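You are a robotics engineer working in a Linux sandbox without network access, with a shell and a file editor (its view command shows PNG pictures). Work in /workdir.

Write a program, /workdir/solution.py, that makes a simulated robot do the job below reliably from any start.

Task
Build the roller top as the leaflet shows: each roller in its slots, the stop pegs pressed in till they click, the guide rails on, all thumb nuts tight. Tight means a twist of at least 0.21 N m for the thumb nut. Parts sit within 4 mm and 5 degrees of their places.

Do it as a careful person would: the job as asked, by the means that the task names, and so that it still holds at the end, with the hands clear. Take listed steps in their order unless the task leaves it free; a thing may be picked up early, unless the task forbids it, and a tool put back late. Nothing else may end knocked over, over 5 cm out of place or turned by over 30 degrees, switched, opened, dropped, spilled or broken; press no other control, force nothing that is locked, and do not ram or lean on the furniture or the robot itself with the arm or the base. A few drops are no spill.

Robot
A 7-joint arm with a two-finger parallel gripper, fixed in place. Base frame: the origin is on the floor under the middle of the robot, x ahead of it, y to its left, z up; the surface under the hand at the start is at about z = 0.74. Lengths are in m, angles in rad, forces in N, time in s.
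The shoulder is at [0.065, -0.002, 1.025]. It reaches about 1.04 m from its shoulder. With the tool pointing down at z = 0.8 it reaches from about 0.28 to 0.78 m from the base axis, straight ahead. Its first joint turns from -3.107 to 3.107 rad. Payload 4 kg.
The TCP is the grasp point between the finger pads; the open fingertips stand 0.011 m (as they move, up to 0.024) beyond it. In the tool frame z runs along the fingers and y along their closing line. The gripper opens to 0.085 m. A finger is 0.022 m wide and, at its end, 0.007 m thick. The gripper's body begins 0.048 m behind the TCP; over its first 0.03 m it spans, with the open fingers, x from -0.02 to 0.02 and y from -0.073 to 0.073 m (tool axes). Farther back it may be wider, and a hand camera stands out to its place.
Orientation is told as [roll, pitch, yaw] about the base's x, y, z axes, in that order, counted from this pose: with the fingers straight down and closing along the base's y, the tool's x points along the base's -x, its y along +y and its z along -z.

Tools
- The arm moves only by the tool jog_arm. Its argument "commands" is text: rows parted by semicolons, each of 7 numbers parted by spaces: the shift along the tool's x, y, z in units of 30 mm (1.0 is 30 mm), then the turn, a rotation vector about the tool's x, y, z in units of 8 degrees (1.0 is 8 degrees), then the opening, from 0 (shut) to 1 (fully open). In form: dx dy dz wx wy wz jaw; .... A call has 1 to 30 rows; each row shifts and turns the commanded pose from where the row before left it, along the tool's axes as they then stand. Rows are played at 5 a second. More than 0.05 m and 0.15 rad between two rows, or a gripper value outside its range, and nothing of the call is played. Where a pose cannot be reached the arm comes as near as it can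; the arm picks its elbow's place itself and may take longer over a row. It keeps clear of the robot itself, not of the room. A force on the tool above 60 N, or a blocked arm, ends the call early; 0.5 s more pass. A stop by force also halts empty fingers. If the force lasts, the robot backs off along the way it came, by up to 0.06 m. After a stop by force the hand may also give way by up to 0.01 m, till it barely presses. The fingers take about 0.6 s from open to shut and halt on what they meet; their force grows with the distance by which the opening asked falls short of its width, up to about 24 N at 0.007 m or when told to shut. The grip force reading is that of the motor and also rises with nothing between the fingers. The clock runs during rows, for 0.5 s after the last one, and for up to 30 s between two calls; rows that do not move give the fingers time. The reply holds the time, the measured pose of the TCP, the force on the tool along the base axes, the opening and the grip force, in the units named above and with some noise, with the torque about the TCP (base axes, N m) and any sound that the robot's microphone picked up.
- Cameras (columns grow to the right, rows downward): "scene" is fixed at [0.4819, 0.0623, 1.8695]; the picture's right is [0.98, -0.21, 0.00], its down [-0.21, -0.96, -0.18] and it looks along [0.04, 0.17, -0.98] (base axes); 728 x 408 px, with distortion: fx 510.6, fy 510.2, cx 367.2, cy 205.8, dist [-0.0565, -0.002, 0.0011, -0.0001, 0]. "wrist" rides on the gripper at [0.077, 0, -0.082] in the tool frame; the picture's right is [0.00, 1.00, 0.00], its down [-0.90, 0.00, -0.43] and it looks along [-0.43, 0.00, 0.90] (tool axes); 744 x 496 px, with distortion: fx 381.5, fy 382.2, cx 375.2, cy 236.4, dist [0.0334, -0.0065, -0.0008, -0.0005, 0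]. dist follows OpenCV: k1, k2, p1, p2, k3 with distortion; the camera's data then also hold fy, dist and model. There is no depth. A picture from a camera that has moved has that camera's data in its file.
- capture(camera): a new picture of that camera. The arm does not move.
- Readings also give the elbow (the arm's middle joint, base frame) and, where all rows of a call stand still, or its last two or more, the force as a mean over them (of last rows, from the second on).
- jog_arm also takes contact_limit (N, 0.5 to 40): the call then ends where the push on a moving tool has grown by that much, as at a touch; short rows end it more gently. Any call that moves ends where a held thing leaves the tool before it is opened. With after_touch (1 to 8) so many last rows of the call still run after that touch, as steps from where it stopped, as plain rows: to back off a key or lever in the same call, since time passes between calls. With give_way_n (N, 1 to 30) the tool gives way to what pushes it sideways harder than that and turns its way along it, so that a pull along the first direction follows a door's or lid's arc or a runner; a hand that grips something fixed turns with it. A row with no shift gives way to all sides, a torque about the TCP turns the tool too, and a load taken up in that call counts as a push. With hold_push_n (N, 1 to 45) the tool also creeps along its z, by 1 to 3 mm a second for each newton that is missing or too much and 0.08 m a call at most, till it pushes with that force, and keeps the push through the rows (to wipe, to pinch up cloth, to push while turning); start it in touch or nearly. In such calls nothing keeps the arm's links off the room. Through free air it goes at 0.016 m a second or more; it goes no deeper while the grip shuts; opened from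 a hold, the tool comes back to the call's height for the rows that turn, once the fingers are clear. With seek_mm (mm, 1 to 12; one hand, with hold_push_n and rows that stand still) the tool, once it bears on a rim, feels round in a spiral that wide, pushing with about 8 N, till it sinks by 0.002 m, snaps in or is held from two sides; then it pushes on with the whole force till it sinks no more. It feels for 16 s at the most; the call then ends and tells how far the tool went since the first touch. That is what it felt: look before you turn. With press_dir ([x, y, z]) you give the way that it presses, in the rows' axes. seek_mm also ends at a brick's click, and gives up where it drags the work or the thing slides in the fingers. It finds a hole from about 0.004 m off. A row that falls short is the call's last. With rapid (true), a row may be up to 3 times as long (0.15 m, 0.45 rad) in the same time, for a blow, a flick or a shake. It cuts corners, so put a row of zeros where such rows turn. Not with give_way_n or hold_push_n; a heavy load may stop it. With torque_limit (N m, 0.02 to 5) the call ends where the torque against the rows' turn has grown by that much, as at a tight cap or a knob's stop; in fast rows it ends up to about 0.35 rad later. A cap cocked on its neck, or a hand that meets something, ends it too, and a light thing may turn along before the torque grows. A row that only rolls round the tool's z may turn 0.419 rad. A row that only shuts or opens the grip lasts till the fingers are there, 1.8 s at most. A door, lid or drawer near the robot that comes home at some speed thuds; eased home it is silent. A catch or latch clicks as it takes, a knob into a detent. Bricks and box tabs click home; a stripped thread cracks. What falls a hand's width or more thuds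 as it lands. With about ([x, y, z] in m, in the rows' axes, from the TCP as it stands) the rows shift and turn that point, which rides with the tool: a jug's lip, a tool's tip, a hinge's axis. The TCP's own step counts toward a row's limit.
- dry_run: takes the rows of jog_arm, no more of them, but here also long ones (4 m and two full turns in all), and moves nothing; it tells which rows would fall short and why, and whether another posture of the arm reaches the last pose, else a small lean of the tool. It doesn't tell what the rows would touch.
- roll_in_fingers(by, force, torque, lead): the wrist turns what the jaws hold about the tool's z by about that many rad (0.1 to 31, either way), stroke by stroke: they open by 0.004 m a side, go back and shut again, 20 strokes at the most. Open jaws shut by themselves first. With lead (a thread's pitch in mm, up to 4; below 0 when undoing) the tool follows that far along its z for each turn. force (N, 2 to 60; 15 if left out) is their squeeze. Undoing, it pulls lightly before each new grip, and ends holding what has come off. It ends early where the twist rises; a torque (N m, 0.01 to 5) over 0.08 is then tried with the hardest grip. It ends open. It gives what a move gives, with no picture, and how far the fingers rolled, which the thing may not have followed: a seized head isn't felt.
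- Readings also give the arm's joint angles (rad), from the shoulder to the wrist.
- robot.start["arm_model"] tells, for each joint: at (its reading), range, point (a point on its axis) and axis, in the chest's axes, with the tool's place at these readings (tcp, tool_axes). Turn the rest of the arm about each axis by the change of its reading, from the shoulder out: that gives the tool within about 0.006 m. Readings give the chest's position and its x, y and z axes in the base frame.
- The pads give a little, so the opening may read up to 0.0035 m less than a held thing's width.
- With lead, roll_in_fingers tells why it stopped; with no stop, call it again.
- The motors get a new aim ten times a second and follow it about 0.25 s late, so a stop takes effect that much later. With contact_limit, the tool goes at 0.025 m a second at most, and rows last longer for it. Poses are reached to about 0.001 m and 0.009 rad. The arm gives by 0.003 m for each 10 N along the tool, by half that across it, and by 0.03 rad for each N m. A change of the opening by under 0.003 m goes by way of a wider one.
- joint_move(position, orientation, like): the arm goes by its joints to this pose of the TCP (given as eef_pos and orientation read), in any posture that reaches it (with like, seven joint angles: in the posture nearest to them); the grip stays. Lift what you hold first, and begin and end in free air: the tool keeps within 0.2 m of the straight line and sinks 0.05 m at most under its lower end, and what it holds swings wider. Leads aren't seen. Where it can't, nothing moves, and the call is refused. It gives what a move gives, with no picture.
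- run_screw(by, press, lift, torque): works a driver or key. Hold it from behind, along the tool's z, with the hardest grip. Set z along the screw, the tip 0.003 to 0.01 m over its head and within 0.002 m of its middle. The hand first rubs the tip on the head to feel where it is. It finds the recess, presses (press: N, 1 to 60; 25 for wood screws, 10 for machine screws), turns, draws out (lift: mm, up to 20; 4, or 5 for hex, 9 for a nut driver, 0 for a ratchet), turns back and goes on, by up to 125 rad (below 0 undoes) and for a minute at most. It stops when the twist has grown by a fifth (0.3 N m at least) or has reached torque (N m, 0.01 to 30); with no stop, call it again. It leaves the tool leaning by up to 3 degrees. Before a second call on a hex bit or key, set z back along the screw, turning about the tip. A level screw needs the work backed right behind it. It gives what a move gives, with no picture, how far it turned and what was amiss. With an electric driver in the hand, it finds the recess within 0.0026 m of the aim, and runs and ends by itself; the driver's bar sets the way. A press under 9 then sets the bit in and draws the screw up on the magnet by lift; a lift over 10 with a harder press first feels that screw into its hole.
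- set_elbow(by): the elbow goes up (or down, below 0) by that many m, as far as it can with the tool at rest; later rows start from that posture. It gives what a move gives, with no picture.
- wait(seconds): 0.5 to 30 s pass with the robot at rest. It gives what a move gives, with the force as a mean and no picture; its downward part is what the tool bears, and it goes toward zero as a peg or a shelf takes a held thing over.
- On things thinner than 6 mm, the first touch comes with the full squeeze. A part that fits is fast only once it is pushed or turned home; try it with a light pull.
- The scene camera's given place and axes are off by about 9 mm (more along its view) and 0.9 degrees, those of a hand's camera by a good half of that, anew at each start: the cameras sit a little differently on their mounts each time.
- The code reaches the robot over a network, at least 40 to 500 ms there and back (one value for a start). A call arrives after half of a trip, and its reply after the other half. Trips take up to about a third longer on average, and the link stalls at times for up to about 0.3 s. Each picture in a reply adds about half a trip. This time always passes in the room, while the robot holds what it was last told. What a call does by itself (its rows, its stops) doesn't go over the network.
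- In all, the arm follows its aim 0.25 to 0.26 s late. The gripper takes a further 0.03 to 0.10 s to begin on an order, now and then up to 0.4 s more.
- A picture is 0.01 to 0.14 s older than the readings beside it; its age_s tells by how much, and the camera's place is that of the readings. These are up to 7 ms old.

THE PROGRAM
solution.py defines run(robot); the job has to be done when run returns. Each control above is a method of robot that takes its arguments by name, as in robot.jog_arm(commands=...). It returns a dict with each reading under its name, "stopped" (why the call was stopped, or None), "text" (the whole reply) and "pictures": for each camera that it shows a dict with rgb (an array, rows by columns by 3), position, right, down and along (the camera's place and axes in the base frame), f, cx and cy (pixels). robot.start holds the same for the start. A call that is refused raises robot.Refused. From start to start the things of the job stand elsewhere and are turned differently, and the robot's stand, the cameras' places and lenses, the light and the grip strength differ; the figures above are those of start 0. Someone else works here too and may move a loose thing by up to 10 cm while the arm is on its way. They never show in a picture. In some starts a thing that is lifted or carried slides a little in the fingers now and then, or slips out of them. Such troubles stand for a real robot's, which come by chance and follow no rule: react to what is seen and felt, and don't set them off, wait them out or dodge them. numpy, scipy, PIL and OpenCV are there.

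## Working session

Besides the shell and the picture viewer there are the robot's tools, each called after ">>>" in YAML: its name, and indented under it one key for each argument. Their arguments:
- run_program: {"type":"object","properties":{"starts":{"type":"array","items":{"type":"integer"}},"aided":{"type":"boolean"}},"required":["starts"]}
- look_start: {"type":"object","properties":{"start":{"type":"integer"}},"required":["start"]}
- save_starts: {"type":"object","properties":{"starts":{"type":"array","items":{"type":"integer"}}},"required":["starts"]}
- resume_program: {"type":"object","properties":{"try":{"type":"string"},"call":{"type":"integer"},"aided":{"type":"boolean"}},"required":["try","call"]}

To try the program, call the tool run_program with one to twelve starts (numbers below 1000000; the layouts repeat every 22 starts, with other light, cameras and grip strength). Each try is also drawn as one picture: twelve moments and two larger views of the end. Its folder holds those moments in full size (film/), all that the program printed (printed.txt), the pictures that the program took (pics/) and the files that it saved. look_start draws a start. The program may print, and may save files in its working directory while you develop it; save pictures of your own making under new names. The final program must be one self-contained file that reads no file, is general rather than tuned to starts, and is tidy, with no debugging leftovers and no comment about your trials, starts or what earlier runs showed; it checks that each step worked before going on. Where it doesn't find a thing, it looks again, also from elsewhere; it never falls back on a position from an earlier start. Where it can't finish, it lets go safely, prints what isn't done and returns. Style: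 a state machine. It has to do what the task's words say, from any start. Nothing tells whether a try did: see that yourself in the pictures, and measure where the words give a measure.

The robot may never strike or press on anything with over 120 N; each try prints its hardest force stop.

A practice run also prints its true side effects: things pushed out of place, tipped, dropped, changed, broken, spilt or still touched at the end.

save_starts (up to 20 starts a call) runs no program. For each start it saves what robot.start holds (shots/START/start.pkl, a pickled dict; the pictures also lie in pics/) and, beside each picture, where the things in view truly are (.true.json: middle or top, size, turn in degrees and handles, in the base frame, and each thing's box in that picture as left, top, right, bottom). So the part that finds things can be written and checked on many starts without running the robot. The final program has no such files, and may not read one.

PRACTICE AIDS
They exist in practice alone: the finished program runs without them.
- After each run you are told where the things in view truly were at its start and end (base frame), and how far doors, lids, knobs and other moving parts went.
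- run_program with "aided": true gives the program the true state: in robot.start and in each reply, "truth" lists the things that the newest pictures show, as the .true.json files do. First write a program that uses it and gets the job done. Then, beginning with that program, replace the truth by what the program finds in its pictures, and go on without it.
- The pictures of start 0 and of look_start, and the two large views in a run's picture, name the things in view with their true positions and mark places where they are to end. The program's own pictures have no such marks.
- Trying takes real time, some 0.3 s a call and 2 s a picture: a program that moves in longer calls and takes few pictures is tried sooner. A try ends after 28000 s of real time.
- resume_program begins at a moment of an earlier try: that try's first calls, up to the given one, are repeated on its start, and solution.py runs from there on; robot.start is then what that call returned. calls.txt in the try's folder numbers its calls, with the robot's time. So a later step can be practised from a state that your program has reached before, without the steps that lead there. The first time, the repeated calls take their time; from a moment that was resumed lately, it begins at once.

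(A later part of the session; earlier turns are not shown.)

```bash
cd /workdir; cat dev/p3_arm.py dev/p4_plan.py
```

```text
# --------------------------------------------------------------------------------------- arm

ROW_SHIFT, ROW_TURN, ROWS_PER_CALL = 0.03, np.radians(8), 30
FLIP = turn(X * np.pi)
UPRIGHT = np.diag([-1.0, 1.0, -1.0])
CAMERA_IN_TOOL = pose((0.077, 0, -0.082), turn(Y * -CAMERA_LEAN) @ turn(Z * np.pi / 2))


class Trouble(Exception):
    """A step did not go as it should."""


def azimuth_of(point):
    return np.arctan2(point[1] - SHOULDER[1], point[0] - SHOULDER[0])


def radius_of(point):
    return np.linalg.norm(point[:2] - SHOULDER[:2])


def around(azimuth, radius, height):
    return SHOULDER * (1, 1, 0) + (radius * np.cos(azimuth), radius * np.sin(azimuth), height)


def between(a, b):
    """The shift and the turn that lead from one pose to another, in base axes."""
    return np.r_[b[:3, 3] - a[:3, 3], turn_of(b[:3, :3] @ a[:3, :3].T)]


def posture(tool):
    """With the elbow up: the wrist's distance from the shoulder, the upper arm's lean, the wrist's bend."""
    wrist = tool[:3, 3] - WRIST_BACK * tool[:3, 2] - SHOULDER
    stretch = np.linalg.norm(wrist)
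    slope = np.arccos(wrist[2] / stretch)
    upper, fore = (np.arccos(np.clip((a * a + stretch ** 2 - b * b) / (2 * a * stretch), -1, 1))
                   for a, b in ((UPPER_ARM, FOREARM), (FOREARM, UPPER_ARM)))
    outward = unit(wrist * (1, 1, 0))
    return stretch, slope - upper, np.pi - slope - fore - np.arctan2(tool[:3, 2] @ outward, -tool[2, 2])


def within_reach(tool):
    """The pose, shifted in or out as far as the arm needs to reach it at ease."""
    outward = 0.003 * turn(Z * azimuth_of(tool[:3, 3])) @ X
    for _ in range(100):
        stretch, lean, _ = posture(tool)
        if stretch > REACH:
            tool = shifted(tool, -outward)
        elif stretch < NEAREST or lean < 0.28:
            tool = shifted(tool, outward)
        else:
            break
    return tool


def polar(tool):
    """Azimuth, radius, height, twist (0 with the camera outward), pitch and roll."""
    azimuth = azimuth_of(tool[:3, 3])
    heading, roll, pitch = Rotation.from_matrix(tool[:3, :3] @ FLIP).as_euler("ZXY")
    return np.array([azimuth, radius_of(tool[:3, 3]), tool[2, 3], wrap(heading - azimuth), -pitch, roll])


def from_polar(q):
    return pose(around(*q[:3]), tool_axes(q[0] + q[3], q[4], q[5]))


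def viewpoint(target, distance, heading, pitch=CAMERA_LEAN):
    """The tool pose at which the camera looks at the target from that far."""
    axes = tool_axes(heading, pitch) @ CAMERA_IN_TOOL[:3, :3]
    return within_reach(pose(target - distance * axes[:, 2], axes) @ inverse(CAMERA_IN_TOOL))


class Arm:
    """Moves the tool. aim is where it has been told to be, tool is where it is."""

    def __init__(self, robot):
        self.robot, self.reply = robot, robot.start
        self.aim, self.jaw = self.tool, self.opening
        self.keep_off, self.heard = [], ""
        self.burden = np.zeros((0, 3))      # points of what the hand holds, in the tool frame

    @property
    def tool(self):
        axes = Rotation.from_euler("xyz", self.reply["orientation"]).as_matrix() @ UPRIGHT
        return pose(self.reply["eef_pos"], axes)

    @property
    def opening(self):
        return self.reply["opening"]

    @property
    def stopped(self):
        return self.reply["stopped"]

    @property
    def force(self):
        return np.array(self.reply.get("mean force", self.reply["ft_force"]))

    def play(self, rows, **limits):
        """Plays rows of (pose, opening). Tells whether all of them were played."""
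        for first in range(0, len(rows), ROWS_PER_CALL):
            lines = []
            for target, self.jaw in rows[first:first + ROWS_PER_CALL]:
                step, self.aim = inverse(self.aim) @ target, target
                numbers = (*step[:3, 3] / ROW_SHIFT, *turn_of(step[:3, :3]) / ROW_TURN,
                           np.clip(self.jaw / FULL_OPENING, 0, 1))
                lines.append(" ".join(f"{n:.5f}" for n in numbers))
            self.reply = self.robot.jog_arm(commands=";".join(lines), **limits)
            self.heard += str(self.reply.get("heard", ""))
            trace(self, limits)  #D
            if self.stopped or "hold_push_n" in limits:
                self.aim = self.tool
            if self.stopped:
                return False
        return True

    def rows_along(self, waypoints, jaw, step, start=None):
        rows, start = [], self.aim if start is None else start
        for goal in waypoints:
            change = between(start, goal)
            count = int(max(np.linalg.norm(change[:3]) / step, np.linalg.norm(change[3:]) / 0.14)) + 1
            rows += [(nudged(start, change * (k + 1) / count, np.eye(3)), jaw) for k in range(count)]
            start = goal
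        return rows

    def move(self, *waypoints, jaw=None, step=0.035, rest=1):
        """Goes through free air, straight from each pose to the next."""
        self.run(self.rows_along(waypoints, self.jaw if jaw is None else jaw, step), rest)

    def run(self, rows, rest):
        if not self.play(rows + rows[-1:] * rest):
            raise Trouble(f"the arm was stopped: {self.stopped}")
        miss = between(self.aim, self.tool)
        distance = np.linalg.norm(miss[:3])
        self.aim = nudged(self.aim, (0.25 if distance < 0.0016 else 0.8) * miss, np.eye(3))
        if distance > 0.012:
            log(self.reply['text'])  #D
            raise Trouble("the arm did not get there")

    def travel(self, goal, height, jaw=None, rest=3):
        """Rises to the height, swings round the base and comes down on the goal."""
        self.raise_elbow()
        start, end = polar(self.aim), polar(goal)
        joint = self.reply["joint angles"][6]
        start[3] = joint + wrap(start[3] - joint)
        start[2], end[2] = max(start[2], height), max(end[2], height)
        change = np.abs(end - start)
        count = int(max(np.hypot(change[0] * max(start[1], end[1]), np.hypot(*change[1:3])) / 0.033,
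                        (change[0] + np.linalg.norm(change[3:])) / 0.13)) + 2
        route = [self.drawn_in(within_reach(from_polar(q))) for q in np.linspace(start, end, count)]
        rise = self.rows_along(route[:1], self.jaw, 0.02)
        self.run(rise + self.rows_along(route[1:] + [goal], self.jaw if jaw is None else jaw, 0.035, route[0]), rest)

    def drawn_in(self, tool):
        """The pose, drawn toward the base till the hand is clear of what stands tall."""
        inward = -0.005 * turn(Z * azimuth_of(tool[:3, 3])) @ X
        points = np.vstack([hand_points(0.05), self.burden])
        for _ in range(30):
            if all(solid.distance(carry(tool, points)).min() > 0.015 for solid in self.keep_off):
                break
            tool = shifted(tool, inward)
        return tool

    def raise_elbow(self):
        """Brings the arm back to its plain posture, with the elbow up, if it has strayed from it."""
        joints, wrist = self.reply["joint angles"], carry(self.tool, -WRIST_BACK * Z)
        if joints[1] < 0 or abs(joints[2]) > 1.4 or abs(joints[4]) > 1.9:
            if self.aim[2, 3] < 0.97:
                eased = self.aim @ pose(axes=turn(Z * 0.2 * joints[6]))
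                self.move(within_reach(shifted(eased, Z * (0.97 - self.aim[2, 3]))))
            azimuth = float(azimuth_of(wrist))
            self.reply = self.robot.joint_move(position=around(azimuth, 0.42, 1.03).tolist(),
                                               orientation=[0.0, 0.0, wrap(azimuth - np.pi)],
                                               like=[azimuth, 0.35, 0.0, 1.57, 0.0, 1.22, 0.0])
            self.aim = self.tool
            log('unfolded', joints, self.reply['joint angles'], self.reply['text'])  #D
        elif abs((self.reply["elbow"] - SHOULDER) @ unit(np.cross(Z, wrist - SHOULDER))) > 0.1:
            log('elbow', self.reply['elbow'], self.reply['joint angles'])  #D
            self.reply = self.robot.set_elbow(by=0.2)
            self.aim = self.tool
            log('   ->', self.reply['elbow'], self.reply['joint angles'])  #D

    def come_to_rest(self):
        """Aims at where the tool is, and rolls the last joint off its end stop if it has got there."""
        self.aim, joint = self.tool, self.reply["joint angles"][6]
        if abs(joint) > 2.95:
            self.play(self.rolling(0.2 * np.sign(joint), self.jaw, 0.1))
            self.aim = self.tool

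    def settle(self, *waypoints, step=0.02):
        """Like move, but corrects what the arm falls short by, as long as it touches nothing."""
        self.move(*waypoints, step=step)
        for _ in range(3):
            miss = between(self.tool, waypoints[-1])
            if np.linalg.norm(self.force) > 8:
                raise Trouble("the hand has met something")
            if np.linalg.norm(miss[:2]) < 0.0011 and abs(miss[2]) < 0.0016:
                break
            self.move(waypoints[-1])

    def feel(self, by, limit, step=0.005):
        """Goes on by that much, or till a touch. Tells whether there was a touch."""
        return not self.play(self.rows_along([shifted(self.aim, by)], self.jaw, step), contact_limit=limit)

    def bear_down(self, poses, force, **more):
        """Goes through the poses, all the while pushing down with that force."""
        down = (self.aim[:3, :3].T @ -Z).round(4).tolist()
        self.play([(p, self.jaw) for p in poses], hold_push_n=force, press_dir=down, **more)

    def grip(self, opening, rest=0):
        self.play([(self.aim, opening)] * (1 + rest))

    def rolling(self, by, jaw, step):
        """The rows that turn the tool about its own axis."""
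        count = int(abs(by) / step) + 1
        return [(self.aim @ pose(axes=turn(Z * by * (k + 1) / count)), jaw) for k in range(count)]


# ---------------------------------------------------------------------------------- planning

RAIL_GRIP_OFFSET = 0.056    # brings a hole of the held rail into the picture
HEADINGS = np.linspace(0, 2 * np.pi, 24, endpoint=False)


@dataclass(eq=False)
class Seat:
    name: str
    kind: Kind
    local: np.ndarray           # where its part belongs, on the frame
    filled: bool = False
    fast: bool = False


def make_seats():
    seats = [Seat(f"slot {k + 1}", BRAKE if k in BRAKE_SLOTS else PLAIN,
                  pose((x, 0, SLOT_FLOOR + ROLLER_PIN_R), turn(Z * np.pi / 2))) for k, x in enumerate(SLOT_X)]
    for side, s in (("left", 1), ("right", -1)):
        seats.append(Seat(f"the {side} hole", PEG, pose((HOLE_X, s * HOLE_Y, PEG_SEAT_Z))))
        seats.append(Seat(f"the {side} wall", RAIL, pose((0, s * STUD_Y, WALL_TOP + RAIL_R))))
        seats += [Seat(f"the {end} {side} stud", NUT, pose((x, s * STUD_Y, WALL_TOP + 2 * RAIL_R + NUT_HALF)))
                  for end, x in (("front", STUD_X), ("rear", -STUD_X))]
    return seats


def strain(tool):
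    """How awkward it is for the arm to work at this pose and a little above it."""
    stretch, lean, bend = posture(tool)
    highest, twist = posture(shifted(tool, 0.035 * Z))[0], abs(polar(tool)[3])
    if stretch < NEAREST or max(stretch, highest) > REACH or twist > MOST_TWIST:
        return np.inf
    return 0.05 * twist + 0.6 * ramp(twist, 2.1, MOST_TWIST) + ramp(bend, 0.45, 0.0) + ramp(lean, 0.35, 0.1) + \
        0.2 * ramp(highest, REACH - 0.015, REACH)


def crowding(tool, opening, solids):
    """How near the hand comes to things. The fingertips count twice."""
    local = hand_points(round(opening, 3))
    points, tips = carry(tool, local), local[:, 2] > TIP - 0.006
    gaps = np.array([solid.distance(points) for solid in solids] + [np.ones(len(points))])
    gaps = np.r_[gaps.min(1), gaps[:, tips].min(1)]
    return (ramp(gaps, 0.010, 0.0) ** 2 + 600 * np.maximum(0.001 - gaps, 0)).sum()


def droop(axes, opening):
    """How far the lowest corner of a fingertip hangs under the middle between the tips."""
    return PAD_HALF * abs(axes[2, 0]) + (opening / 2 + 0.0075) * abs(axes[2, 1])


def lowered(point, axes, floor):
    """The pose with the tool's axis through the point and the middle between the fingertips at floor."""
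    return pose(point + ((floor - point[2]) / axes[2, 2] - TIP) * axes[:, 2], axes)


def grasps(part):
    """Yields the ways to take hold of a part: (cost, pose of the tool, opening on the way down)."""
    kind, place = part.kind, part.place
    middle, sides, rolls, offsets, rooms = place[:3, 3], (0, np.pi), [0], {0: 0}, (0.018, 0.010)
    if kind in ROLLERS:
        pitches, rolls = (-0.2, 0, 0.15, 0.3, 0.45, 0.6, 0.75), np.linspace(-0.24, 0.24, 7)
        offsets = {0: 0, -0.018: 0.4, -0.034: 1.2}
    elif kind is RAIL:
        pitches, rooms = (0, 0.1, 0.2, 0.3), (0.018, 0.010, 0.006)
        offsets = {RAIL_GRIP_OFFSET: 0, 0.07: 0.8, 0.03: 0.8, 0: 1.0}
    else:
        pitches, sides = (-0.2, 0, 0.1, 0.2, 0.3, 0.4, 0.5, 0.6), HEADINGS
        middle = middle + Z * (0.011 if kind is PEG else 0.0015)
    for side, pitch, roll, along, room in itertools.product(sides, pitches, rolls, offsets, rooms):
        heading, opening = yaw_of(place) + side, kind.width + room
        axes = tool_axes(heading, pitch, roll)
        floor = place[2, 3] - kind.low + droop(axes, opening)
        cost = (1.5 if kind in ROLLERS else 3) * abs(pitch) + 14 * abs(roll) + offsets[along] + 40 * (0.018 - room)
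        yield cost, lowered(middle + along * turn(Z * heading) @ X, axes, floor), opening


def in_hand(tool, part):
    """The part's pose in the tool frame, once the closing pads have squared it up."""
    held = inverse(tool) @ part.place
    if part.kind.long:
        x = unit(held[:3, 0] * (1, 0, 1))
        x *= np.sign(x[0])
    else:
        x = np.cross(-Y, unit(held[:3, 2] * (1, 0, 1)))
    return pose(held[:3, 3] * (1, 0, 1), np.c_[x, -Y, np.cross(x, -Y)])


def placings(kind, held, target, solids):
    """The poses of the tool that bring the held part onto the target, as (cost, pose)."""
    found = []
    for angle in (0, np.pi) if kind.long else HEADINGS:
        tool = target @ pose(axes=turn(Z * angle)) @ inverse(held)
        cost = strain(shifted(tool, Z * max(kind.entry - 0.02, 0)))
        if cost < np.inf:
            found.append((cost + 0.3 * crowding(tool, kind.width + 0.003, solids), tool))
    return found


def nearest_placing(kind, options, tool):
    """The best of the placings, given that the part has to be swung there from the tool's pose."""
    twist = polar(tool)[3]
    weight = 0.5 if kind is RAIL else 0.1
    return min(((cost + weight * abs(polar(goal)[3] - twist), goal) for cost, goal in options),
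               key=lambda option: option[0], default=(np.inf, None))


@dataclass
class Job:
    """One part on its way to one seat."""
    part: Part
    seat: Seat
    grasp: np.ndarray
    opening: float
    held: np.ndarray
    goal: np.ndarray
    cost: float
    misses: int = 0
    lifted: bool = False

    def aim_at(self, target):
        """Sets the goal so that the part, as it is held, comes onto the target."""
        angle = yaw_of(inverse(target) @ self.goal @ self.held)
        if self.part.kind.long:
            angle = np.pi * round(angle / np.pi)
        self.goal = target @ pose(axes=turn(Z * angle)) @ inverse(self.held)


def plan(part, seats, frame, near_part, near_seat, shunned):
    """The best grasp of a part and seat for it, far seats first, or None if the arm can reach none."""
    ways = sorted(((cost + strain(tool), tool, opening) for cost, tool, opening in grasps(part)), key=lambda w: w[0])
    best, known = None, {}
    for cost, tool, opening in ways:
        bound = best.cost if best else 20.0
        if cost >= bound:
            break
        cost += crowding(tool, opening, near_part)
        cost += 3 * sum(np.linalg.norm(between(tool, other) * (1, 1, 1, 0.05, 0.05, 0.05)) < 0.012 for other in shunned)
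        held = in_hand(tool, part)
        for seat in seats if cost < bound else ():
            key = (seat, (np.round(held * 500) + 0.0).tobytes())
            if key not in known:
                known[key] = placings(part.kind, held, frame @ seat.local, near_seat)
            more, goal = nearest_placing(part.kind, known[key], tool)
            more += REACH + 0.2 - radius_of(carry(frame, seat.local[:3, 3]))
            if cost + more < bound:
                best = Job(part, seat, tool, opening, held, goal, cost + more)
                bound = best.cost
    return best
```

```bash
cd /workdir; cat dev/p5_job.py
```

```text
# ------------------------------------------------------------------------- the state machine

CARRY_Z = TABLE_Z + 0.078       # nothing that is carried hangs lower
CLEAR_Z = TABLE_Z + 0.20
MOST_TROUBLES, MOST_MISSES = 10, 4      # in a row; with one part in the hand
PEG_PUSH, LIFT_PULL = 30, 8
TIGHT = 0.27                    # N m, with a margin over the 0.21 that is asked
STROKE = 2.2
STUD_TURNS = 37                 # rad from a nut's first thread to the rail

# Overviews: azimuth from the frame, radius looked at, pitch of the tool, opening.
OVERVIEWS = ((0.7, 0.57, 0.38, 0.085), (0, 0.70, 0.6, 0.085), (0, 0.55, 0.35, 0.085), (-0.7, 0.57, 0.38, 0.085))
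FURTHER_OVERVIEWS = ((-1.1, 0.42, 0.1, 0), (-0.3, 0.38, 0.05, 0), (0.3, 0.38, 0.05, 0), (1.1, 0.42, 0.1, 0),
                     (1.0, 0.72, 0.65, 0), (0.35, 0.72, 0.65, 0), (-0.35, 0.72, 0.65, 0), (-1.0, 0.72, 0.65, 0))
# Close views for the calibration: x on the frame, heading from its azimuth, pitch of the tool.
CLOSE_VIEWS = ((0.1, -1.2, 0.2), (-0.1, 0, 0), (0.1, 1.2, 0.2), (-0.1, 1.2, 0.5))
# Where to aim after a miss, along and across the seat.
RETRIES = 0.0015 * np.array([(0, 0), (0, 0), (1, 1), (-1, -1)])


class State(enum.Enum):
    FIND_FRAME = enum.auto()
    CALIBRATE = enum.auto()
    SURVEY = enum.auto()
    CHOOSE = enum.auto()
    PICK = enum.auto()
    ALIGN = enum.auto()
    PLACE = enum.auto()
    PRESS = enum.auto()
    SCREW = enum.auto()
    TIGHTEN = enum.auto()
    INSPECT = enum.auto()
    RECOVER = enum.auto()
    PUT_BACK = enum.auto()
    FINISH = enum.auto()


def work_azimuth(picture):
    """The direction in which the scene camera sees the yellow rails."""
    view = View(picture, table_tint(picture))
    yellow, grid = from_above([view], "yellow", around(0, 0, TABLE_Z + RAIL_R), 0.8, 0.004)
    points = grid[(yellow > 0) & (np.linalg.norm(grid[..., :2] - SHOULDER[:2], axis=-1) < 0.8)]
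    return azimuth_of(np.median(points, axis=0)) if len(points) > 40 else None


class Builder:
    """Each state is a method that does one step, checks it and returns the next state."""

    def __init__(self, robot):
        self.robot, self.arm = robot, Arm(robot)
        self.mount = inverse(self.arm.tool) @ camera_pose(robot.start["pictures"]["wrist"])
        self.calibrated, self.troubles, self.most_done = False, 0, 0
        self.tint = self.frame = self.clutter = self.job = None
        self.seats, self.parts = make_seats(), []
        self.doubted, self.shunned = [], []     # places that held no part; grasps that failed

    def run(self):
        state = State.FIND_FRAME
        while state is not State.FINISH:
            log('==', state.name, self.job and (self.job.part.kind.name, self.job.seat.name))  #D
            try:
                state = getattr(self, state.name.lower())()
            except (Trouble, self.robot.Refused) as trouble:
                print(f"{state.name}: {trouble}")
                log('TROUBLE', trouble)  #D
                self.troubles += 1
                state = State.RECOVER if self.troubles <= MOST_TROUBLES + 3 else State.FINISH
        self.finish()

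    # What is known

    def target(self, seat):
        return self.frame @ seat.local

    def fixtures(self, but=None):
        """The frame, what is built into it and the leaflet, as solids."""
        parts = [seat.kind.solid(self.target(seat)) for seat in self.seats if seat.filled and seat is not but]
        return frame_solids(self.frame) + parts + self.arm.keep_off

    def built(self):
        return [(seat.kind, seat.local) for seat in self.seats if seat.fast]

    def load(self):
        return [self.job.part.kind.solid(self.arm.tool @ self.job.held)] if self.holding() else []

    def open_seats(self):
        """The seats of the leaflet's next step that still want their part."""
        waiting = [seat for seat in self.seats if not seat.fast]
        kind = min((seat.kind for seat in waiting), key=BUILD_ORDER.index, default=None)
        return [seat for seat in waiting if seat.kind is kind]

    def holding(self):
        return self.job is not None and self.arm.jaw == 0 and abs(self.arm.opening - self.job.part.kind.width) < 0.005

    def carry_height(self):
        return CARRY_Z + self.job.part.kind.half[2] + self.job.goal[2, 3] - self.target(self.job.seat)[2, 3]

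    # Looking

    def look(self):
        reply = self.robot.capture(camera="wrist")
        picture = reply["pictures"]["wrist"]
        view = View(picture, table_tint(picture) if self.tint is None else self.tint,
                    self.arm.tool, self.mount, self.arm.opening, 4 if self.calibrated else 20)
        keep(view, reply, self)  #D
        return view

    def overview(self, azimuth, radius, pitch, opening):
        self.arm.travel(viewpoint(around(azimuth, radius, TABLE_Z), 0.48, azimuth, pitch), CLEAR_Z, opening)
        return self.look()

    def look_round(self, point):
        """Three close views of a point, from different sides."""
        views = []
        for heading, pitch in ((-1.3, 0.1), (0, 0.0 if radius_of(point) < 0.68 else 0.65), (1.3, 0.1)):
            self.arm.travel(viewpoint(point, 0.3, azimuth_of(point) + heading, pitch), CARRY_Z + 0.08, FULL_OPENING)
            views.append(self.look())
        return views

    def follow_frame(self, views):
        """Measures the frame anew near where it was. Tells whether it is still there."""
        frame = track_frame(views, self.frame, self.load(), self.built())
        self.frame = self.frame if frame is None else frame
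        return frame is not None

    def frame_lost(self):
        print("The roller frame is not where it was.")
        self.troubles += 1
        return State.FIND_FRAME if self.troubles <= MOST_TROUBLES else State.RECOVER

    def follow_part(self, first):
        """Measures the part that is to be picked anew, near where it was, and moves the grasp along."""
        view, part = self.look(), self.job.part
        play = (0.012, 0.008, 0.004, 0, 0, 0.06) if part.kind.long else (0.008, 0.008, 0.001, 0, 0, 0)
        result = fit([view], part.kind, part.place, play)
        if part.kind is RAIL and first:
            slid = slide_to_holes([view], result.place)
            result = Fit(part.place) if slid is None else fit([view], RAIL, slid, (0.004, 0.002, 0.002, 0, 0, 0.01))
        log('part', result.support, result.found, between(part.place, result.place) * 1e3, near(part.kind, result.place))  #D
        if result.support < 0.35 or result.found < 20:
            self.doubted.append(part.place)
            raise Trouble(f"the {part.kind.name} is not where it was")
        self.job.grasp = result.place @ inverse(part.place) @ self.job.grasp
        part.place = result.place

    def follow_held(self, view):
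        """Measures how the part sits in the hand, in case it has slid."""
        job, kind, axes = self.job, self.job.part.kind, view.tool[:3, :3]
        narrow = (0.003, 0.001, 0.001, 0.01, 0.02, 0.015)
        wide = (0.008, 0.002, 0.006, 0.02, 0.05, 0.03) if kind is NUT else (0.015, 0.002, 0.010, 0.02, 0.2, 0.03)
        guess = view.tool @ job.held
        holed = slide_to_holes([view], guess, 0.03) if kind is RAIL else None
        kept = fit([view], kind, guess, narrow, axes=axes, search=False)
        slid = fit([view], kind, guess if holed is None else holed, wide, axes=axes)
        best = slid if slid.found > 1.1 * kept.found + 4 else kept
        for f in (kept, slid):  #D
            log('held', f is best, f.support, f.found, between(job.held, inverse(view.tool) @ f.place) * 1e3, near(kind, f.place))  #D
        if best.found < 15:
            raise Trouble(f"the {kind.name} is not seen in the hand")
        job.held = inverse(view.tool) @ best.place

    # The states

    def find_frame(self):
        if self.frame is not None:
            guess = azimuth_of(self.frame[:3, 3])
        else:
            guess = work_azimuth(self.robot.start["pictures"]["scene"]) or azimuth_of(self.arm.tool[:3, 3])
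        for offset in (0, 0.35, -0.35, -0.8, 0.8, 1.3, -1.3):
            view = self.overview(guess + offset, 0.57, 0.38, self.arm.jaw if self.holding() else FULL_OPENING)
            frame = find_frame([view], around(guess + offset, 0.57, TABLE_Z), 0.45, self.load(), self.built())
            if frame is not None:
                self.frame = frame
                if self.calibrated:
                    return State.ALIGN if self.holding() else State.SURVEY
                self.tint = plate_tint(view, frame)
                return State.CALIBRATE
        raise Trouble("the roller frame is not to be seen")

    def calibrate(self):
        views, places = [], []
        azimuth = azimuth_of(self.frame[:3, 3])
        for x, heading, pitch in CLOSE_VIEWS:
            goal = viewpoint(carry(self.frame, (x, 0, 0.02)), 0.19, azimuth + heading, pitch)
            self.arm.travel(goal, TABLE_Z + 0.13, FULL_OPENING)
            view = self.look()
            first = places[-1] if places else self.frame
            guesses = [first, self.frame] + [shifted(first, by) for by in corners(-np.full(3, 0.01), np.full(3, 0.01))]
            for guess in guesses:
                result = fit([view], FRAME, guess, (0.014, 0.014, 0.01, 0.015, 0.015, 0.03))
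                log('cal', result.support, result.found)  #D
                if result.support > 0.62:
                    views.append(view)
                    places.append(result.place)
                    break
        if len(views) < 3:
            raise Trouble("the roller frame is not where it was")
        mount, frame = calibrate(views, places, self.mount)
        check = fit(views, FRAME, frame, np.zeros(6), search=False)
        log('calibrated', check.support, between(self.mount, mount) * 1e3, frame[:3, 3], yaw_of(frame))  #D
        if check.support < 0.6:
            raise Trouble("the pictures of the roller frame do not agree")
        self.mount, self.frame, self.calibrated = mount, on_table(frame), True
        return State.SURVEY

    def survey(self):
        azimuth = azimuth_of(self.frame[:3, 3])
        order = OVERVIEWS if azimuth_of(self.arm.tool[:3, 3]) > azimuth else OVERVIEWS[::-1]
        views = [self.overview(azimuth + offset, *rest) for offset, *rest in order]
        if not self.follow_frame(views):
            return self.frame_lost()
        self.arm.keep_off = self.arm.keep_off or find_leaflet(views, self.frame)
        wanted = {kind: sum(seat.kind is kind and not seat.filled for seat in self.seats) for kind in BUILD_ORDER}
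        found = {kind: [] for kind in BUILD_ORDER}

        def unsure(kind):
            return sum(part.merit > SURE for part in found[kind]) < wanted[kind]

        for offset, *rest in FURTHER_OVERVIEWS + ((None,),):
            for kind in BUILD_ORDER:
                if unsure(kind):
                    found[kind] = find_parts(views, kind, wanted[kind], self.frame, self.fixtures(), self.doubted)
            log('found', [len(found[kind]) for kind in BUILD_ORDER], list(wanted.values()), len(self.arm.keep_off))  #D
            if offset is None or not any(map(unsure, BUILD_ORDER)):
                break
            views.append(self.overview(azimuth + offset, *rest))
        self.parts, self.clutter = sum(found.values(), []), Clutter(views, self.frame[:3, 3])
        return State.CHOOSE

    def choose(self):
        seats = self.open_seats()
        if not seats:
            return State.FINISH
        kind, fixed = seats[0].kind, self.fixtures()
        parts = sorted((part for part in self.parts if part.kind is kind), key=lambda p: -radius_of(p.place[:3, 3]))
        if kind is RAIL:    # a rail that is built on next to the waiting one would be in the hand's way
            seats = [max(seats, key=lambda seat: sum(apart(self.target(seat), part.place) for part in parts))]
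        jobs = []
        for part in parts:
            others = [solid for solid in fixed + [other.solid for other in self.parts if other is not part]
                      if solid.distance(part.place[:3, 3]) < 0.2]
            jobs.append(plan(part, seats, self.frame, others + [self.clutter] * (kind not in ROLLERS), fixed,
                             self.shunned))
            if jobs[-1] and (kind is not RAIL and jobs[-1].cost < 7):
                break
        self.job = min(filter(None, jobs), key=lambda job: job.cost, default=None)
        if self.job is None:
            raise Trouble(f"no {kind.name} is found within reach")
        log('job', kind.name, self.job.seat.name, self.job.cost, polar(self.job.grasp), self.job.opening, polar(self.job.goal))  #D
        return State.PICK

    def pick(self):
        arm, job, kind = self.arm, self.job, self.job.part.kind
        to_hole = max(RAIL_GRIP_OFFSET + job.held[0, 3], 0) * (kind is RAIL)
        arm.travel(job.grasp @ pose((to_hole, 0, -0.08)), CARRY_Z + 0.035, job.opening)
        self.follow_part(first=True)
        arm.move(job.grasp @ pose(-0.032 * Z), step=0.02, rest=2)
        self.follow_part(first=False)
        hover = job.grasp @ pose(-0.032 * Z)
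        if np.linalg.norm(between(arm.aim, hover) * (1, 1, 1, 0.1, 0.1, 0.1)) > 0.0005:
            arm.settle(hover)
        if arm.feel(job.grasp[:3, 3] - arm.aim[:3, 3], 6) and (inverse(job.grasp) @ arm.tool)[2, 3] < -0.002:
            self.shunned.append(job.grasp)
            raise Trouble(f"the fingers met something on their way to the {kind.name}")
        job.held = in_hand(arm.tool, job.part)
        arm.grip(0)
        if not self.holding():
            self.shunned.append(job.grasp)
            raise Trouble(f"the fingers did not close on the {kind.name}")
        self.parts.remove(job.part)
        job.lifted = True
        arm.burden = carry(job.held, skin(-np.array(kind.half), kind.half, 0.03))
        if arm.feel(0.035 * Z, LIFT_PULL):
            raise Trouble(f"the {kind.name} could not be lifted")
        return State.ALIGN

    def align(self):
        arm, job, kind = self.arm, self.job, self.job.part.kind
        job.aim_at(self.target(job.seat))
        aside = 0 if kind.long else -0.04 * unit(job.goal[:3, 0] * (1, 1, 0))
        if kind is RAIL:
            aside = 0.5 * (self.frame - self.target(job.seat))[:3, 3] * (1, 1, 0)
        height = self.carry_height()
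        arm.travel(within_reach(shifted(job.goal, aside + Z * (height - job.goal[2, 3]))), height)
        view = self.look()
        self.follow_held(view)
        if not self.follow_frame([view]):
            return self.frame_lost()
        job.aim_at(self.target(job.seat))
        return State.PLACE

    def gap(self):
        """How high the held part is over its seat, where the fingers hold it."""
        held = self.job.held
        gripped = X * (-held[:3, 3] @ held[:3, 0]) * self.job.part.kind.long
        return carry(self.arm.tool @ held, gripped)[2] - self.target(self.job.seat)[2, 3]

    def place(self):
        arm, job, kind = self.arm, self.job, self.job.part.kind
        goal = shifted(job.goal, self.target(job.seat)[:3, :2] @ RETRIES[job.misses])
        arm.settle(within_reach(shifted(goal, Z * (self.carry_height() - goal[2, 3]))),
                   shifted(goal, Z * (kind.entry + 0.015)), shifted(goal, Z * (kind.entry + 0.004)))
        touched = arm.feel(-Z * (kind.entry + 0.012), 3.5, 0.003)
        log('gap', touched, self.gap() * 1e3)  #D
        if not (touched and self.work_home()):
            raise Trouble(f"the {kind.name} did not go into {job.seat.name}")
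        if kind is PEG:
            return State.PRESS
        self.let_go()
        job.seat.filled = True
        return State.SCREW if kind is NUT else self.seat_done()

    def is_home(self):
        """Tells whether the held part is down in its seat. A nut shows it by not giving way sideways."""
        arm, job, kind = self.arm, self.job, self.job.part.kind
        off = carry(inverse(self.target(job.seat)) @ arm.tool @ job.held, STUD_X * (kind is RAIL) * np.array([X, -X]))
        if not self.holding() or self.gap() > kind.home or np.abs(off[:, 1]).max() > 0.006:
            return False
        if kind is not NUT:
            return True
        start = arm.tool
        arm.move(shifted(start, 0.001 * Z), rest=0)
        arm.feel(0.0045 * start[:3, 1], 5, 0.002)
        on_stud = apart(start, arm.tool) < 0.0022
        log('on stud', on_stud, between(start, arm.tool) * 1e3)  #D
        arm.move(start, rest=0)
        return on_stud

    def work_home(self):
        """Works a part that bears on a rim down: a roller by a nudge, the rest in a spiral, a rail also by swinging."""
        arm, kind = self.arm, self.job.part.kind
        for _ in range(1 if kind in (PEG, NUT) else 3):
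            if self.is_home():
                return True
            before = self.gap()
            if kind in ROLLERS:
                arm.feel(-Z * (before + 0.008), 6, 0.002)
                log('pushed', self.gap() * 1e3)  #D
            elif kind is not RAIL or before > 0.008:
                arm.bear_down([arm.aim] * 2, 5, seek_mm=3)
                log('sought', self.gap() * 1e3, arm.stopped, arm.reply.get('the tool went since the first touch'))  #D
            if kind is RAIL and not self.is_home():
                holes = carry(arm.tool @ self.job.held, [STUD_X * X, -STUD_X * X])
                near = min(holes, key=lambda hole: np.linalg.norm(hole - arm.tool[:3, 3]))
                swing = 0.02 * np.sin(np.linspace(0, 2 * np.pi, 13))
                arm.bear_down([turned(arm.aim, angle * Z, near) for angle in swing], 6)
                log('swung', self.gap() * 1e3)  #D
            if self.gap() > before - 0.0015:
                break
        return self.is_home()

    def let_go(self):
        kind = self.job.part.kind
        self.arm.grip(kind.width + (0.005 if kind in ROLLERS else 0.014))
        self.arm.burden = self.arm.burden[:0]
        if kind is not NUT:
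            self.back_off()

    def back_off(self):
        self.arm.move(self.arm.aim @ pose(-0.035 * Z), step=0.012, rest=0)

    def seat_done(self):
        kind = self.job.seat.kind
        self.job.seat.filled = self.job.seat.fast = True
        self.job = None
        done = sum(seat.fast for seat in self.seats)
        if done > self.most_done:
            self.most_done, self.troubles = done, 0
        return State.CHOOSE if any(seat.kind is kind for seat in self.open_seats()) else State.INSPECT

    def press(self):
        arm = self.arm
        arm.heard = ""
        arm.feel(-Z * (self.gap() + 0.014), PEG_PUSH, 0.001)
        log('pressed', arm.heard, self.gap() * 1e3)  #D
        arm.move(arm.tool)
        if "snap" not in arm.heard:
            raise Trouble("the stop peg did not click")
        self.let_go()
        return self.seat_done()

    def over_nut(self, twist):
        """The hand round the nut, as upright as the arm can reach, and rolled about its own axis."""
        stud = self.target(self.job.seat)[:3, 3]
        for lean in np.arange(0, 0.26, 0.02):
            floor = stud[2] - NUT_HALF + 0.002 + 0.029 * np.sin(lean)
            tool = lowered(stud + 0.004 * Z, tool_axes(azimuth_of(stud), lean), floor)
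            if posture(tool)[0] < REACH:
                break
        return tool @ pose(axes=turn(Z * -twist))

    def regrip(self, twist, jaw):
        """Opens, rolls back to that twist and shuts on the nut again."""
        arm, wide = self.arm, NUT.width + 0.010
        rows = [(arm.aim, wide)] * 2 + arm.rolling(polar(arm.tool)[3] - twist, wide, 0.41)
        arm.run(rows + [(rows[-1][0], wide), (rows[-1][0], jaw)], 0)
        arm.aim = rows[-1][0]
        if abs(arm.opening - NUT.width) > 0.003:
            raise Trouble("the thumb nut is not on its stud")

    def screw(self):
        arm, done = self.arm, 0
        arm.settle(self.over_nut(polar(arm.tool)[3]))
        while done < STUD_TURNS + 12:
            self.regrip(STROKE, NUT.width - 0.004)
            free = arm.play(arm.rolling(2 * STROKE, arm.jaw, 0.41 if done < STUD_TURNS - 6 else 0.2), torque_limit=0.1)
            done += STROKE - polar(arm.tool)[3]
            log('stroke', done, free)  #D
            if not free and done > STUD_TURNS - 8:
                return State.TIGHTEN
        raise Trouble("the thumb nut does not run down its stud")

    def tighten(self):
        """Turns with the full grip till the twist is there, then on till the pads slip on the nut."""
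        arm = self.arm
        for _ in range(8):
            self.regrip(0.6, 0)
            if arm.play(arm.rolling(1.2, 0, 0.1), torque_limit=TIGHT):
                continue
            self.regrip(0.6, 0)
            arm.play(arm.rolling(1.2, 0, 0.1), torque_limit=2.5 * TIGHT)
            log('TIGHT', arm.reply['wrist_torque'], arm.reply['grasp_force'], arm.stopped)  #D
            if arm.stopped or arm.reply["wrist_torque"][2] > 0.1:
                arm.grip(NUT.width + 0.010)
                self.back_off()
                return self.seat_done()
        raise Trouble("the thumb nut does not come tight")

    def inspect(self):
        azimuth, views = azimuth_of(self.frame[:3, 3]), []
        for x in sorted((-0.09, 0.09), key=lambda x: apart(self.frame @ pose(x * X), self.arm.tool)):
            self.arm.travel(viewpoint(carry(self.frame, (x, 0, 0.03)), 0.25, azimuth, 0.3), CARRY_Z + 0.05, FULL_OPENING)
            views.append(self.look())
        if not self.follow_frame(views):
            return self.frame_lost()
        step = max((seat.kind for seat in self.seats if seat.filled), key=BUILD_ORDER.index)
        for seat in self.seats:
            if seat.kind is step and not self.sits(seat, views):
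                seat.filled = seat.fast = False
                raise Trouble(f"the {step.name} does not sit in {seat.name}")
        return State.CHOOSE

    def sits(self, seat, views):
        """Tells whether the pictures show the seat's part in its place."""
        kind, target = seat.kind, self.target(seat)
        result = fit(views, kind, target, (0.004, 0.003, 0.002, 0, 0.02, 0.03 * kind.long), self.fixtures(but=seat))
        log('seat', seat.name, result.support, result.found, result.seen, between(target, result.place) * 1e3)  #D
        return result.support > 0.52 and result.found >= 20 and np.linalg.norm(between(target, result.place)[:3]) < 0.0045

    def recover(self):
        arm, job, given_up = self.arm, self.job, self.troubles > MOST_TROUBLES
        arm.come_to_rest()
        if self.holding():
            job.misses += 1
            if not arm.feel(Z * np.clip(self.carry_height() - arm.aim[2, 3], 0.005, 0.04), LIFT_PULL):
                return State.PUT_BACK if given_up or job.misses >= MOST_MISSES else State.ALIGN
        if arm.jaw < arm.opening - 0.002:
            arm.grip(arm.opening + 0.010)
        arm.burden, self.job = arm.burden[:0], None
        self.back_off()
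        if given_up:
            return State.FINISH
        return State.SURVEY if self.calibrated else State.FIND_FRAME

    def put_back(self):
        """Sets the held part down where it came from."""
        arm, job = self.arm, self.job
        goal = job.grasp @ in_hand(job.grasp, job.part) @ inverse(job.held)
        arm.travel(shifted(goal, 0.025 * Z), self.carry_height())
        if not arm.feel(-0.035 * Z, 3, 0.003):
            raise Trouble(f"the {job.part.kind.name} found no rest")
        arm.grip(job.opening)
        self.parts.append(job.part)
        self.job = None
        arm.burden = arm.burden[:0]
        self.back_off()
        return State.CHOOSE if self.troubles <= MOST_TROUBLES else State.FINISH

    def finish(self):
        arm = self.arm
        try:
            if self.holding():
                arm.feel(Z * (TABLE_Z - arm.tool[2, 3]), 3)
                arm.grip(self.job.opening)
            arm.move(within_reach(shifted(arm.aim, Z * max(CLEAR_Z - arm.aim[2, 3], 0))))
        except (Trouble, self.robot.Refused) as trouble:
            print(f"FINISH: {trouble}")
        undone = [f"the {seat.kind.name} for {seat.name}" for seat in self.seats if not seat.fast]
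        print("Not done: " + ", ".join(undone) if undone else "The roller top is built.")


def run(robot):
    Builder(robot).run()
```

```bash
cd /workdir; cat dev/lg.sh; dev/lg.sh 019_start171 380 600 all | cut -c1-230 | head -150
```

```text
#!/bin/bash
# lg.sh run t0 t1 [all]
awk -v a=$2 -v b=$3 -v all=$4 '$1>=a && $1<=b && (all!="" || $2!=".")' /workdir/runs/$1/log.txt | sed 's/; the commanded pose is now the measured one//; s/  */ /g' | cut -c1-190
 387.2 . [0.3949 0.3597 1.10] e [0.7 -1.30 -1.00 0.7 -0.7 -5.40] F [-0 0.4 -0] T [0 -0.02 0] o 0.0001 28.80 
 387.2 picture 46
 387.2 cand guide rail 0.9089 0.9399 766 [0.4914 0.0721 0.7475]
 387.2 found (0 0 0 1 4) (0 0 0 2 4) 1
 396.1 . [0.0321 0.5126 1.10] e [-0.6 -0.6 2.00 0.1 -2.00 2.40] F [-0.5 0.1 0.2] T [0 0 0.01] o 0.0001 29.40 
 396.1 picture 47
 396.1 cand guide rail 0.9004 0.9252 866 [0.4913 0.0721 0.7474]
 396.1 cand guide rail 0.4194 0.3586 360 [0.3749 0.1983 0.7476]
 396.1 found (0 0 0 1 4) (0 0 0 2 4) 1
 403.9 . [0.0895 0.6104 1.10] e [0.9 0.5 -1.10 -0.8 3.20 -0.9] F [-0 0.3 -0.4] T [0.01 0.01 0.02] o 0.0001 28.90 
 403.9 picture 48
 403.9 cand guide rail 0.9004 0.9252 866 [0.4913 0.0721 0.7474]
 403.9 cand guide rail 0.4194 0.3586 360 [0.3749 0.1983 0.7476]
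 403.9 found (0 0 0 1 4) (0 0 0 2 4) 1
 412.5 . [0.4521 0.468 1.10] e [0.2 -0.3 -0.7 4.90 1.10 -2.30] F [0.4 -0.5 0.2] T [0 0.03 0] o 0.0001 28.90 
 412.5 picture 49
 412.5 cand guide rail 0.9004 0.9252 866 [0.4913 0.0721 0.7474]
 412.5 cand guide rail 0.4194 0.3586 360 [0.3749 0.1983 0.7476]
 412.5 found (0 0 0 1 4) (0 0 0 2 4) 1
 421.9 . [0.6616 0.1044 1.10] e [0.2 -1.30 0.2 2.20 1.40 4.50] F [0.1 -0.4 0.1] T [-0.02 0.02 -0.02] o 0.0001 29.20 
 421.9 picture 50
 421.9 cand guide rail 0.9004 0.9252 866 [0.4913 0.0721 0.7474]
 421.9 cand guide rail 0.4194 0.3586 360 [0.3749 0.1983 0.7476]
 421.9 found (0 0 0 1 4) (0 0 0 2 4) 1
 431.4 . [0.6021 -0.2806 1.10] e [-0.6 -0.8 0.1 -0 3.40 0.2] F [-0.4 -0.2 -0.1] T [0.01 0.02 0.04] o 0.0001 28.80 
 431.4 picture 51
 431.4 cand guide rail 0.8927 0.902 874 [0.4913 0.0721 0.7474]
 431.4 cand guide rail 0.4194 0.3586 360 [0.3749 0.1983 0.7476]
 431.4 found (0 0 0 1 4) (0 0 0 2 4) 1
 431.4 == CHOOSE None
 431.4 job guide rail the left wall 1.08 [0.0658 0.4703 0.7681 -0.8911 -0 -0] 0.034 [0.4782 0.6915 0.8027 -1.23 0 0]
 431.4 == PICK (guide rail the left wall)
 442.1 . [0.5294 0.0306 0.8475] e [0.1 -0.3 -0.6 -2.80 0.1 1.70] F [0 0 0.1] T [0 0.02 0.03] o 0.0343 0 
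 442.1 picture 52
 442.1 part 0.9935 153 [-0.2047 -0.5486 0.2075 -0 -0 -0.1911] (true-est [-0.1 -0.5 0.4] 133.00 0)
 444.1 . [0.5286 0.0293 0.8002] e [-0.5 -1.10 -0.1 -3.50 0.8 1.90] F [0.2 0.2 -0.4] T [0.01 0 -0.03] o 0.0343 0.1 
 444.1 picture 53
 444.1 part 0.9135 95 [-0.2375 -0.3151 -0.4781 0 0 0.0361] (true-est [0.2 -0.2 0.9] 133.00 0)
 446.6 . {'contact_limit': 6} [0.5297 0.0295 0.7684] e [0.9 -0.5 0.6 -3.40 -1.50 1.50] F [0.8 0.4 0.4] T [0.03 0.06 -0.01] o 0.0343 0 
 447.6 . [0.5295 0.0295 0.7683] e [0.7 -0.5 0.5 -2.60 0.6 1.50] F [0.1 0 0.1] T [-0.01 -0.07 0.03] o 0.0158 35.70 
 449.7 . {'contact_limit': 8} [0.5288 0.0297 0.8039] e [-0 -0.3 1.10 -4.20 -2.10 1.50] F [0.7 0.4 -1.00] T [-0.03 0 0.03] o 0.0158 35.60 
 449.7 == ALIGN (guide rail the left wall)
 453.7 . [0.6496 0.2904 0.8482] e [-0.4 -0.6 0.9 0.7 0.7 -1.50] F [-0.1 0.4 -0.9] T [-0.02 -0.04 -0.02] o 0.0158 35.50 
 453.7 picture 54
 453.7 held True 0.9483 55 [0.3324 0.1602 -0.2076 0.109 6.54 1.92] (true-est [-0 0.1 0.8] 137.00 0)
 453.7 held False 0.9298 53 [0.3298 0.1547 -0.4712 0.4213 5.86 1.93] (true-est [-0 0 0.6] 137.00 0)
 453.7 frame (0.6237 0.6184 0.6237) 237 [0.0687 -0.678 -0 -0 -0 -2.02]
 453.7 == PLACE (guide rail the left wall)
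 456.9 . [0.6761 0.3163 0.8334] e [1.30 -0.7 -0.3 -1.70 0.9 -1.40] F [-0.6 0 -1.00] T [-0.02 -0.06 0.01] o 0.0158 35.80 
 457.9 . [0.676 0.3162 0.8335] e [1.20 -0.8 -0.2 -2.50 1.60 -1.40] F [0.9 0.5 -1.20] T [-0.04 -0.02 -0.01] o 0.0158 35.60 
 458.9 . [0.6751 0.3174 0.8334] e [0.3 0.4 -0.3 -2.50 1.60 -1.40] F [0.5 -0.1 -0.8] T [-0.06 -0.01 0] o 0.0158 35.10 
 460.9 . {'contact_limit': 3.5} [0.6752 0.3168 0.8183] e [0.3 -0.3 23.70 -3.20 -0.3 -1.00] F [0.1 1.00 -0.3] T [-0.11 -0.1 0.03] o 0.0158 35.90 stopped in row 7: the force on the tool change
 460.9 gap True 15.59
 478.1 . {'hold_push_n': 5, 'press_dir': [0.0, -0.003, 1.0], 'seek_mm': 3} [0.6744 0.3179 0.8181] e [-0.8 1.10 -0.2 5.70 -1.20 -2.00] F [0.2 0.3 4.00] T [-0.02 0 0.14] o 0.0158 35.30 
 478.1 sought 15.39 None (-0.0015 0.0009 -0.0002)
 481.4 . {'hold_push_n': 6, 'press_dir': [0.003, 0.002, 1.0]} [0.6746 0.3181 0.8181] e [0.2 0.2 0 0 -1.40 -3.00] F [-0.4 -1.50 4.00] T [-0.17 -0.09 0.06] o 0.0158 35.80 
 481.4 swung 15.39
 481.4 TROUBLE the guide rail did not go into the left wall
 481.4 == RECOVER (guide rail the left wall)
 483.2 . {'contact_limit': 8} [0.6734 0.3193 0.8437] e [-1.20 1.20 -3.00 2.00 5.00 0] F [0.4 -0.3 -0.4] T [-0.04 -0.03 -0.02] o 0.0158 35.70 
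 483.2 == ALIGN (guide rail the left wall)
 485.1 . [0.6492 0.2922 0.8439] e [-0.9 1.70 -2.80 -0.4 3.80 1.70] F [0 -0.1 -0.4] T [-0.01 -0.01 0] o 0.0158 36.10 
 485.1 picture 55
 485.1 held True 0.9474 54 [-0.2231 0.3242 -0.1123 0.311 2.38 -6.08] (true-est [0 0.4 0.6] 137.00 0)
 485.1 held False 0.9474 54 [-0.2285 0.3306 -0.3094 0.6384 1.45 -6.20] (true-est [0 0.4 0.4] 137.00 0)
 485.1 frame (0.631 0.632 0.632) 224 [0.1464 -0.1736 -0 0 -0 1.26]
 485.1 == PLACE (guide rail the left wall)
 488.2 . [0.6751 0.3172 0.8332] e [-0 0.4 -0.3 0.4 -0.2 -3.50] F [0 -1.20 -1.10] T [-0.03 -0.07 0] o 0.0158 35.70 
 490.2 . {'contact_limit': 3.5} [0.6752 0.3172 0.8179] e [0.1 0.3 23.50 -1.80 -2.40 -0.7] F [0.4 0.4 -0.5] T [-0.05 -0.11 0.06] o 0.0158 35.90 stopped in row 7: the force on the tool changed
 490.2 gap True 15.44
 507.4 . {'hold_push_n': 5, 'press_dir': [0.002, -0.0, 1.0], 'seek_mm': 3} [0.6747 0.3175 0.8177] e [-0.5 0.3 -0.2 -4.50 5.50 26.00] F [-0.1 -0.4 3.60] T [0.09 0.02 -0.78] o 0.0158 36.60 
 507.4 sought 15.24 None (-0.0006 0.0003 -0.0002)
 510.6 . {'hold_push_n': 6, 'press_dir': [0.003, -0.007, 1.0]} [0.6747 0.3175 0.8177] e [0 0 0 0.9 -3.50 -0] F [1.60 0 3.80] T [0.03 0.03 -0.5] o 0.0158 36.00 
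 510.6 swung 15.24
 510.6 TROUBLE the guide rail did not go into the left wall
 510.6 == RECOVER (guide rail the left wall)
 512.3 . {'contact_limit': 8} [0.6732 0.3174 0.843] e [-1.50 -0.1 -3.50 -7.20 2.30 24.00] F [0 0.1 0.2] T [-0.03 -0.06 0.01] o 0.0158 35.90 
 512.3 == ALIGN (guide rail the left wall)
 514.3 . [0.65 0.2889 0.8429] e [-0.4 -1.30 -3.60 -7.60 4.40 26.50] F [-0.2 -0.3 -0.6] T [-0.05 -0.06 -0.01] o 0.0158 36.40 
 514.3 picture 56
 514.3 held True 0.9123 52 [-0.4471 -0.6556 -0.0398 -0.376 4.33 12.92] (true-est [-0.1 0.9 0.6] 138.00 0)
 514.3 held False 0.9123 52 [-0.6278 -0.6782 -0.12 -0.8433 4.33 12.96] (true-est [0.1 0.7 0.6] 138.00 0)
 514.3 frame (0.5951 0.5924 0.5951) 219 [0.2663 -0.0752 -0 0 -0 0.1762]
 514.3 == PLACE (guide rail the left wall)
 517.6 . [0.6781 0.3166 0.8333] e [0.1 0.1 0.1 -1.50 -1.60 4.40] F [0.9 -0.4 -0.2] T [-0.05 -0.06 -0.01] o 0.0158 36.30 
 519.0 . {'contact_limit': 3.5} [0.6784 0.3168 0.829] e [0.4 0.3 34.80 -4.00 -1.40 3.30] F [0 0 0.1] T [-0.12 -0.07 -0.02] o 0.0158 35.80 stopped in row 4: the force on the tool changed by a
 519.0 gap True 26.83
 524.8 . {'hold_push_n': 5, 'press_dir': [0.005, -0.002, 1.0], 'seek_mm': 3} [0.6749 0.3178 0.8178] e [-3.50 1.00 -11.20 2.30 -3.40 -11.00] F [-0.1 -0.5 3.00] T [-0.05 -0.05 -0.06] o 0.0158 
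 524.8 sought 15.63 stopped in row 2: it sank and bears again, or is held from two sides (-0.0039 0.0008 -0.011)
 528.0 . {'hold_push_n': 6, 'press_dir': [0.004, 0.002, 1.0]} [0.6751 0.3178 0.8178] e [0.2 0 0 -2.90 2.70 -5.00] F [-2.00 -0.1 3.40] T [-0.03 0.01 0.02] o 0.0158 36.30 
 528.0 swung 15.63
 544.8 . {'hold_push_n': 5, 'press_dir': [0.004, -0.002, 1.0], 'seek_mm': 3} [0.6757 0.3153 0.8175] e [0.6 -2.50 -0.3 -3.40 -14.40 51.00] F [0.3 -0.8 3.60] T [0.09 0.02 -1.01] o 0.0168 36.10
 544.8 sought 15.33 None (0.0004 -0.0024 -0.0003)
 547.9 . {'hold_push_n': 6, 'press_dir': [-0.009, 0.005, 0.9999]} [0.6751 0.3145 0.8177] e [-0.6 -0.8 0.2 -0.2 2.80 -2.00] F [3.30 4.30 4.90] T [0.09 -0.05 -1.02] o 0.0168 35.40 
 547.9 swung 15.53
 547.9 TROUBLE the guide rail did not go into the left wall
 547.9 == RECOVER (guide rail the left wall)
 549.7 . {'contact_limit': 8} [0.6736 0.3149 0.8392] e [-1.50 0.4 -7.00 -8.30 -2.10 5.90] F [2.70 4.20 -2.60] T [-0.05 -0.32 -0.87] o 0.0174 35.70 
 549.7 == ALIGN (guide rail the left wall)
 551.7 . [0.6495 0.2915 0.8405] e [-1.60 1.60 -5.70 1.40 -4.30 -2.70] F [2.20 7.60 -2.40] T [0.06 -0.27 -1.22] o 0.0203 35.90 
 551.7 picture 57
 551.7 held True 0.02778 2 [1.00 0.189 0.0165 0.1564 -0.9947 2.42] (true-est [6.10 9.20 -3.20] 126.00 5)
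 551.7 held False 0.04 3 [1.07 0.2015 0.3441 1.83 -13.45 2.88] (true-est [6.00 9.20 -2.80] 126.00 5)
 551.7 TROUBLE the guide rail is not seen in the hand
 551.7 == RECOVER (guide rail the left wall)
 553.0 . {'contact_limit': 8} [0.649 0.2918 0.8442] e [-0.5 0.3 -2.00 -6.30 -1.00 5.00] F [1.90 7.20 -4.10] T [-0.09 -0.4 -1.03] o 0.0207 35.60 
 553.0 == PUT_BACK (guide rail the left wall)
 556.8 . [0.5407 0.0233 0.798] e [10.50 -5.80 5.70 3.70 10.30 3.20] F [1.60 5.30 3.80] T [0.32 0.17 -1.00] o 0.022 35.70 
 556.8 time_s: 556.8
 556.8 TROUBLE the arm did not get there
 556.8 == RECOVER (guide rail the left wall)
 558.7 . [0.5413 0.024 0.7991] e [0.6 0.7 1.10 4.20 -0.2 -24.10] F [0.5 0.3 0.3] T [0.01 0.02 -0.03] o 0.0323 0.2 
 559.9 . [0.5397 0.02 0.8318] e [-1.60 -2.90 -1.20 3.50 -0.8 -24.10] F [-0.3 -1.50 -0.3] T [-0.01 -0.01 0.02] o 0.0323 0 
 559.9 == SURVEY None
 561.4 . [0.5397 0.0191 0.9405] e [-0.3 -1.50 0.5 0.7 -0.2 -4.80] F [-0.1 0.2 0.3] T [0 0.01 -0.01] o 0.0323 0 
```

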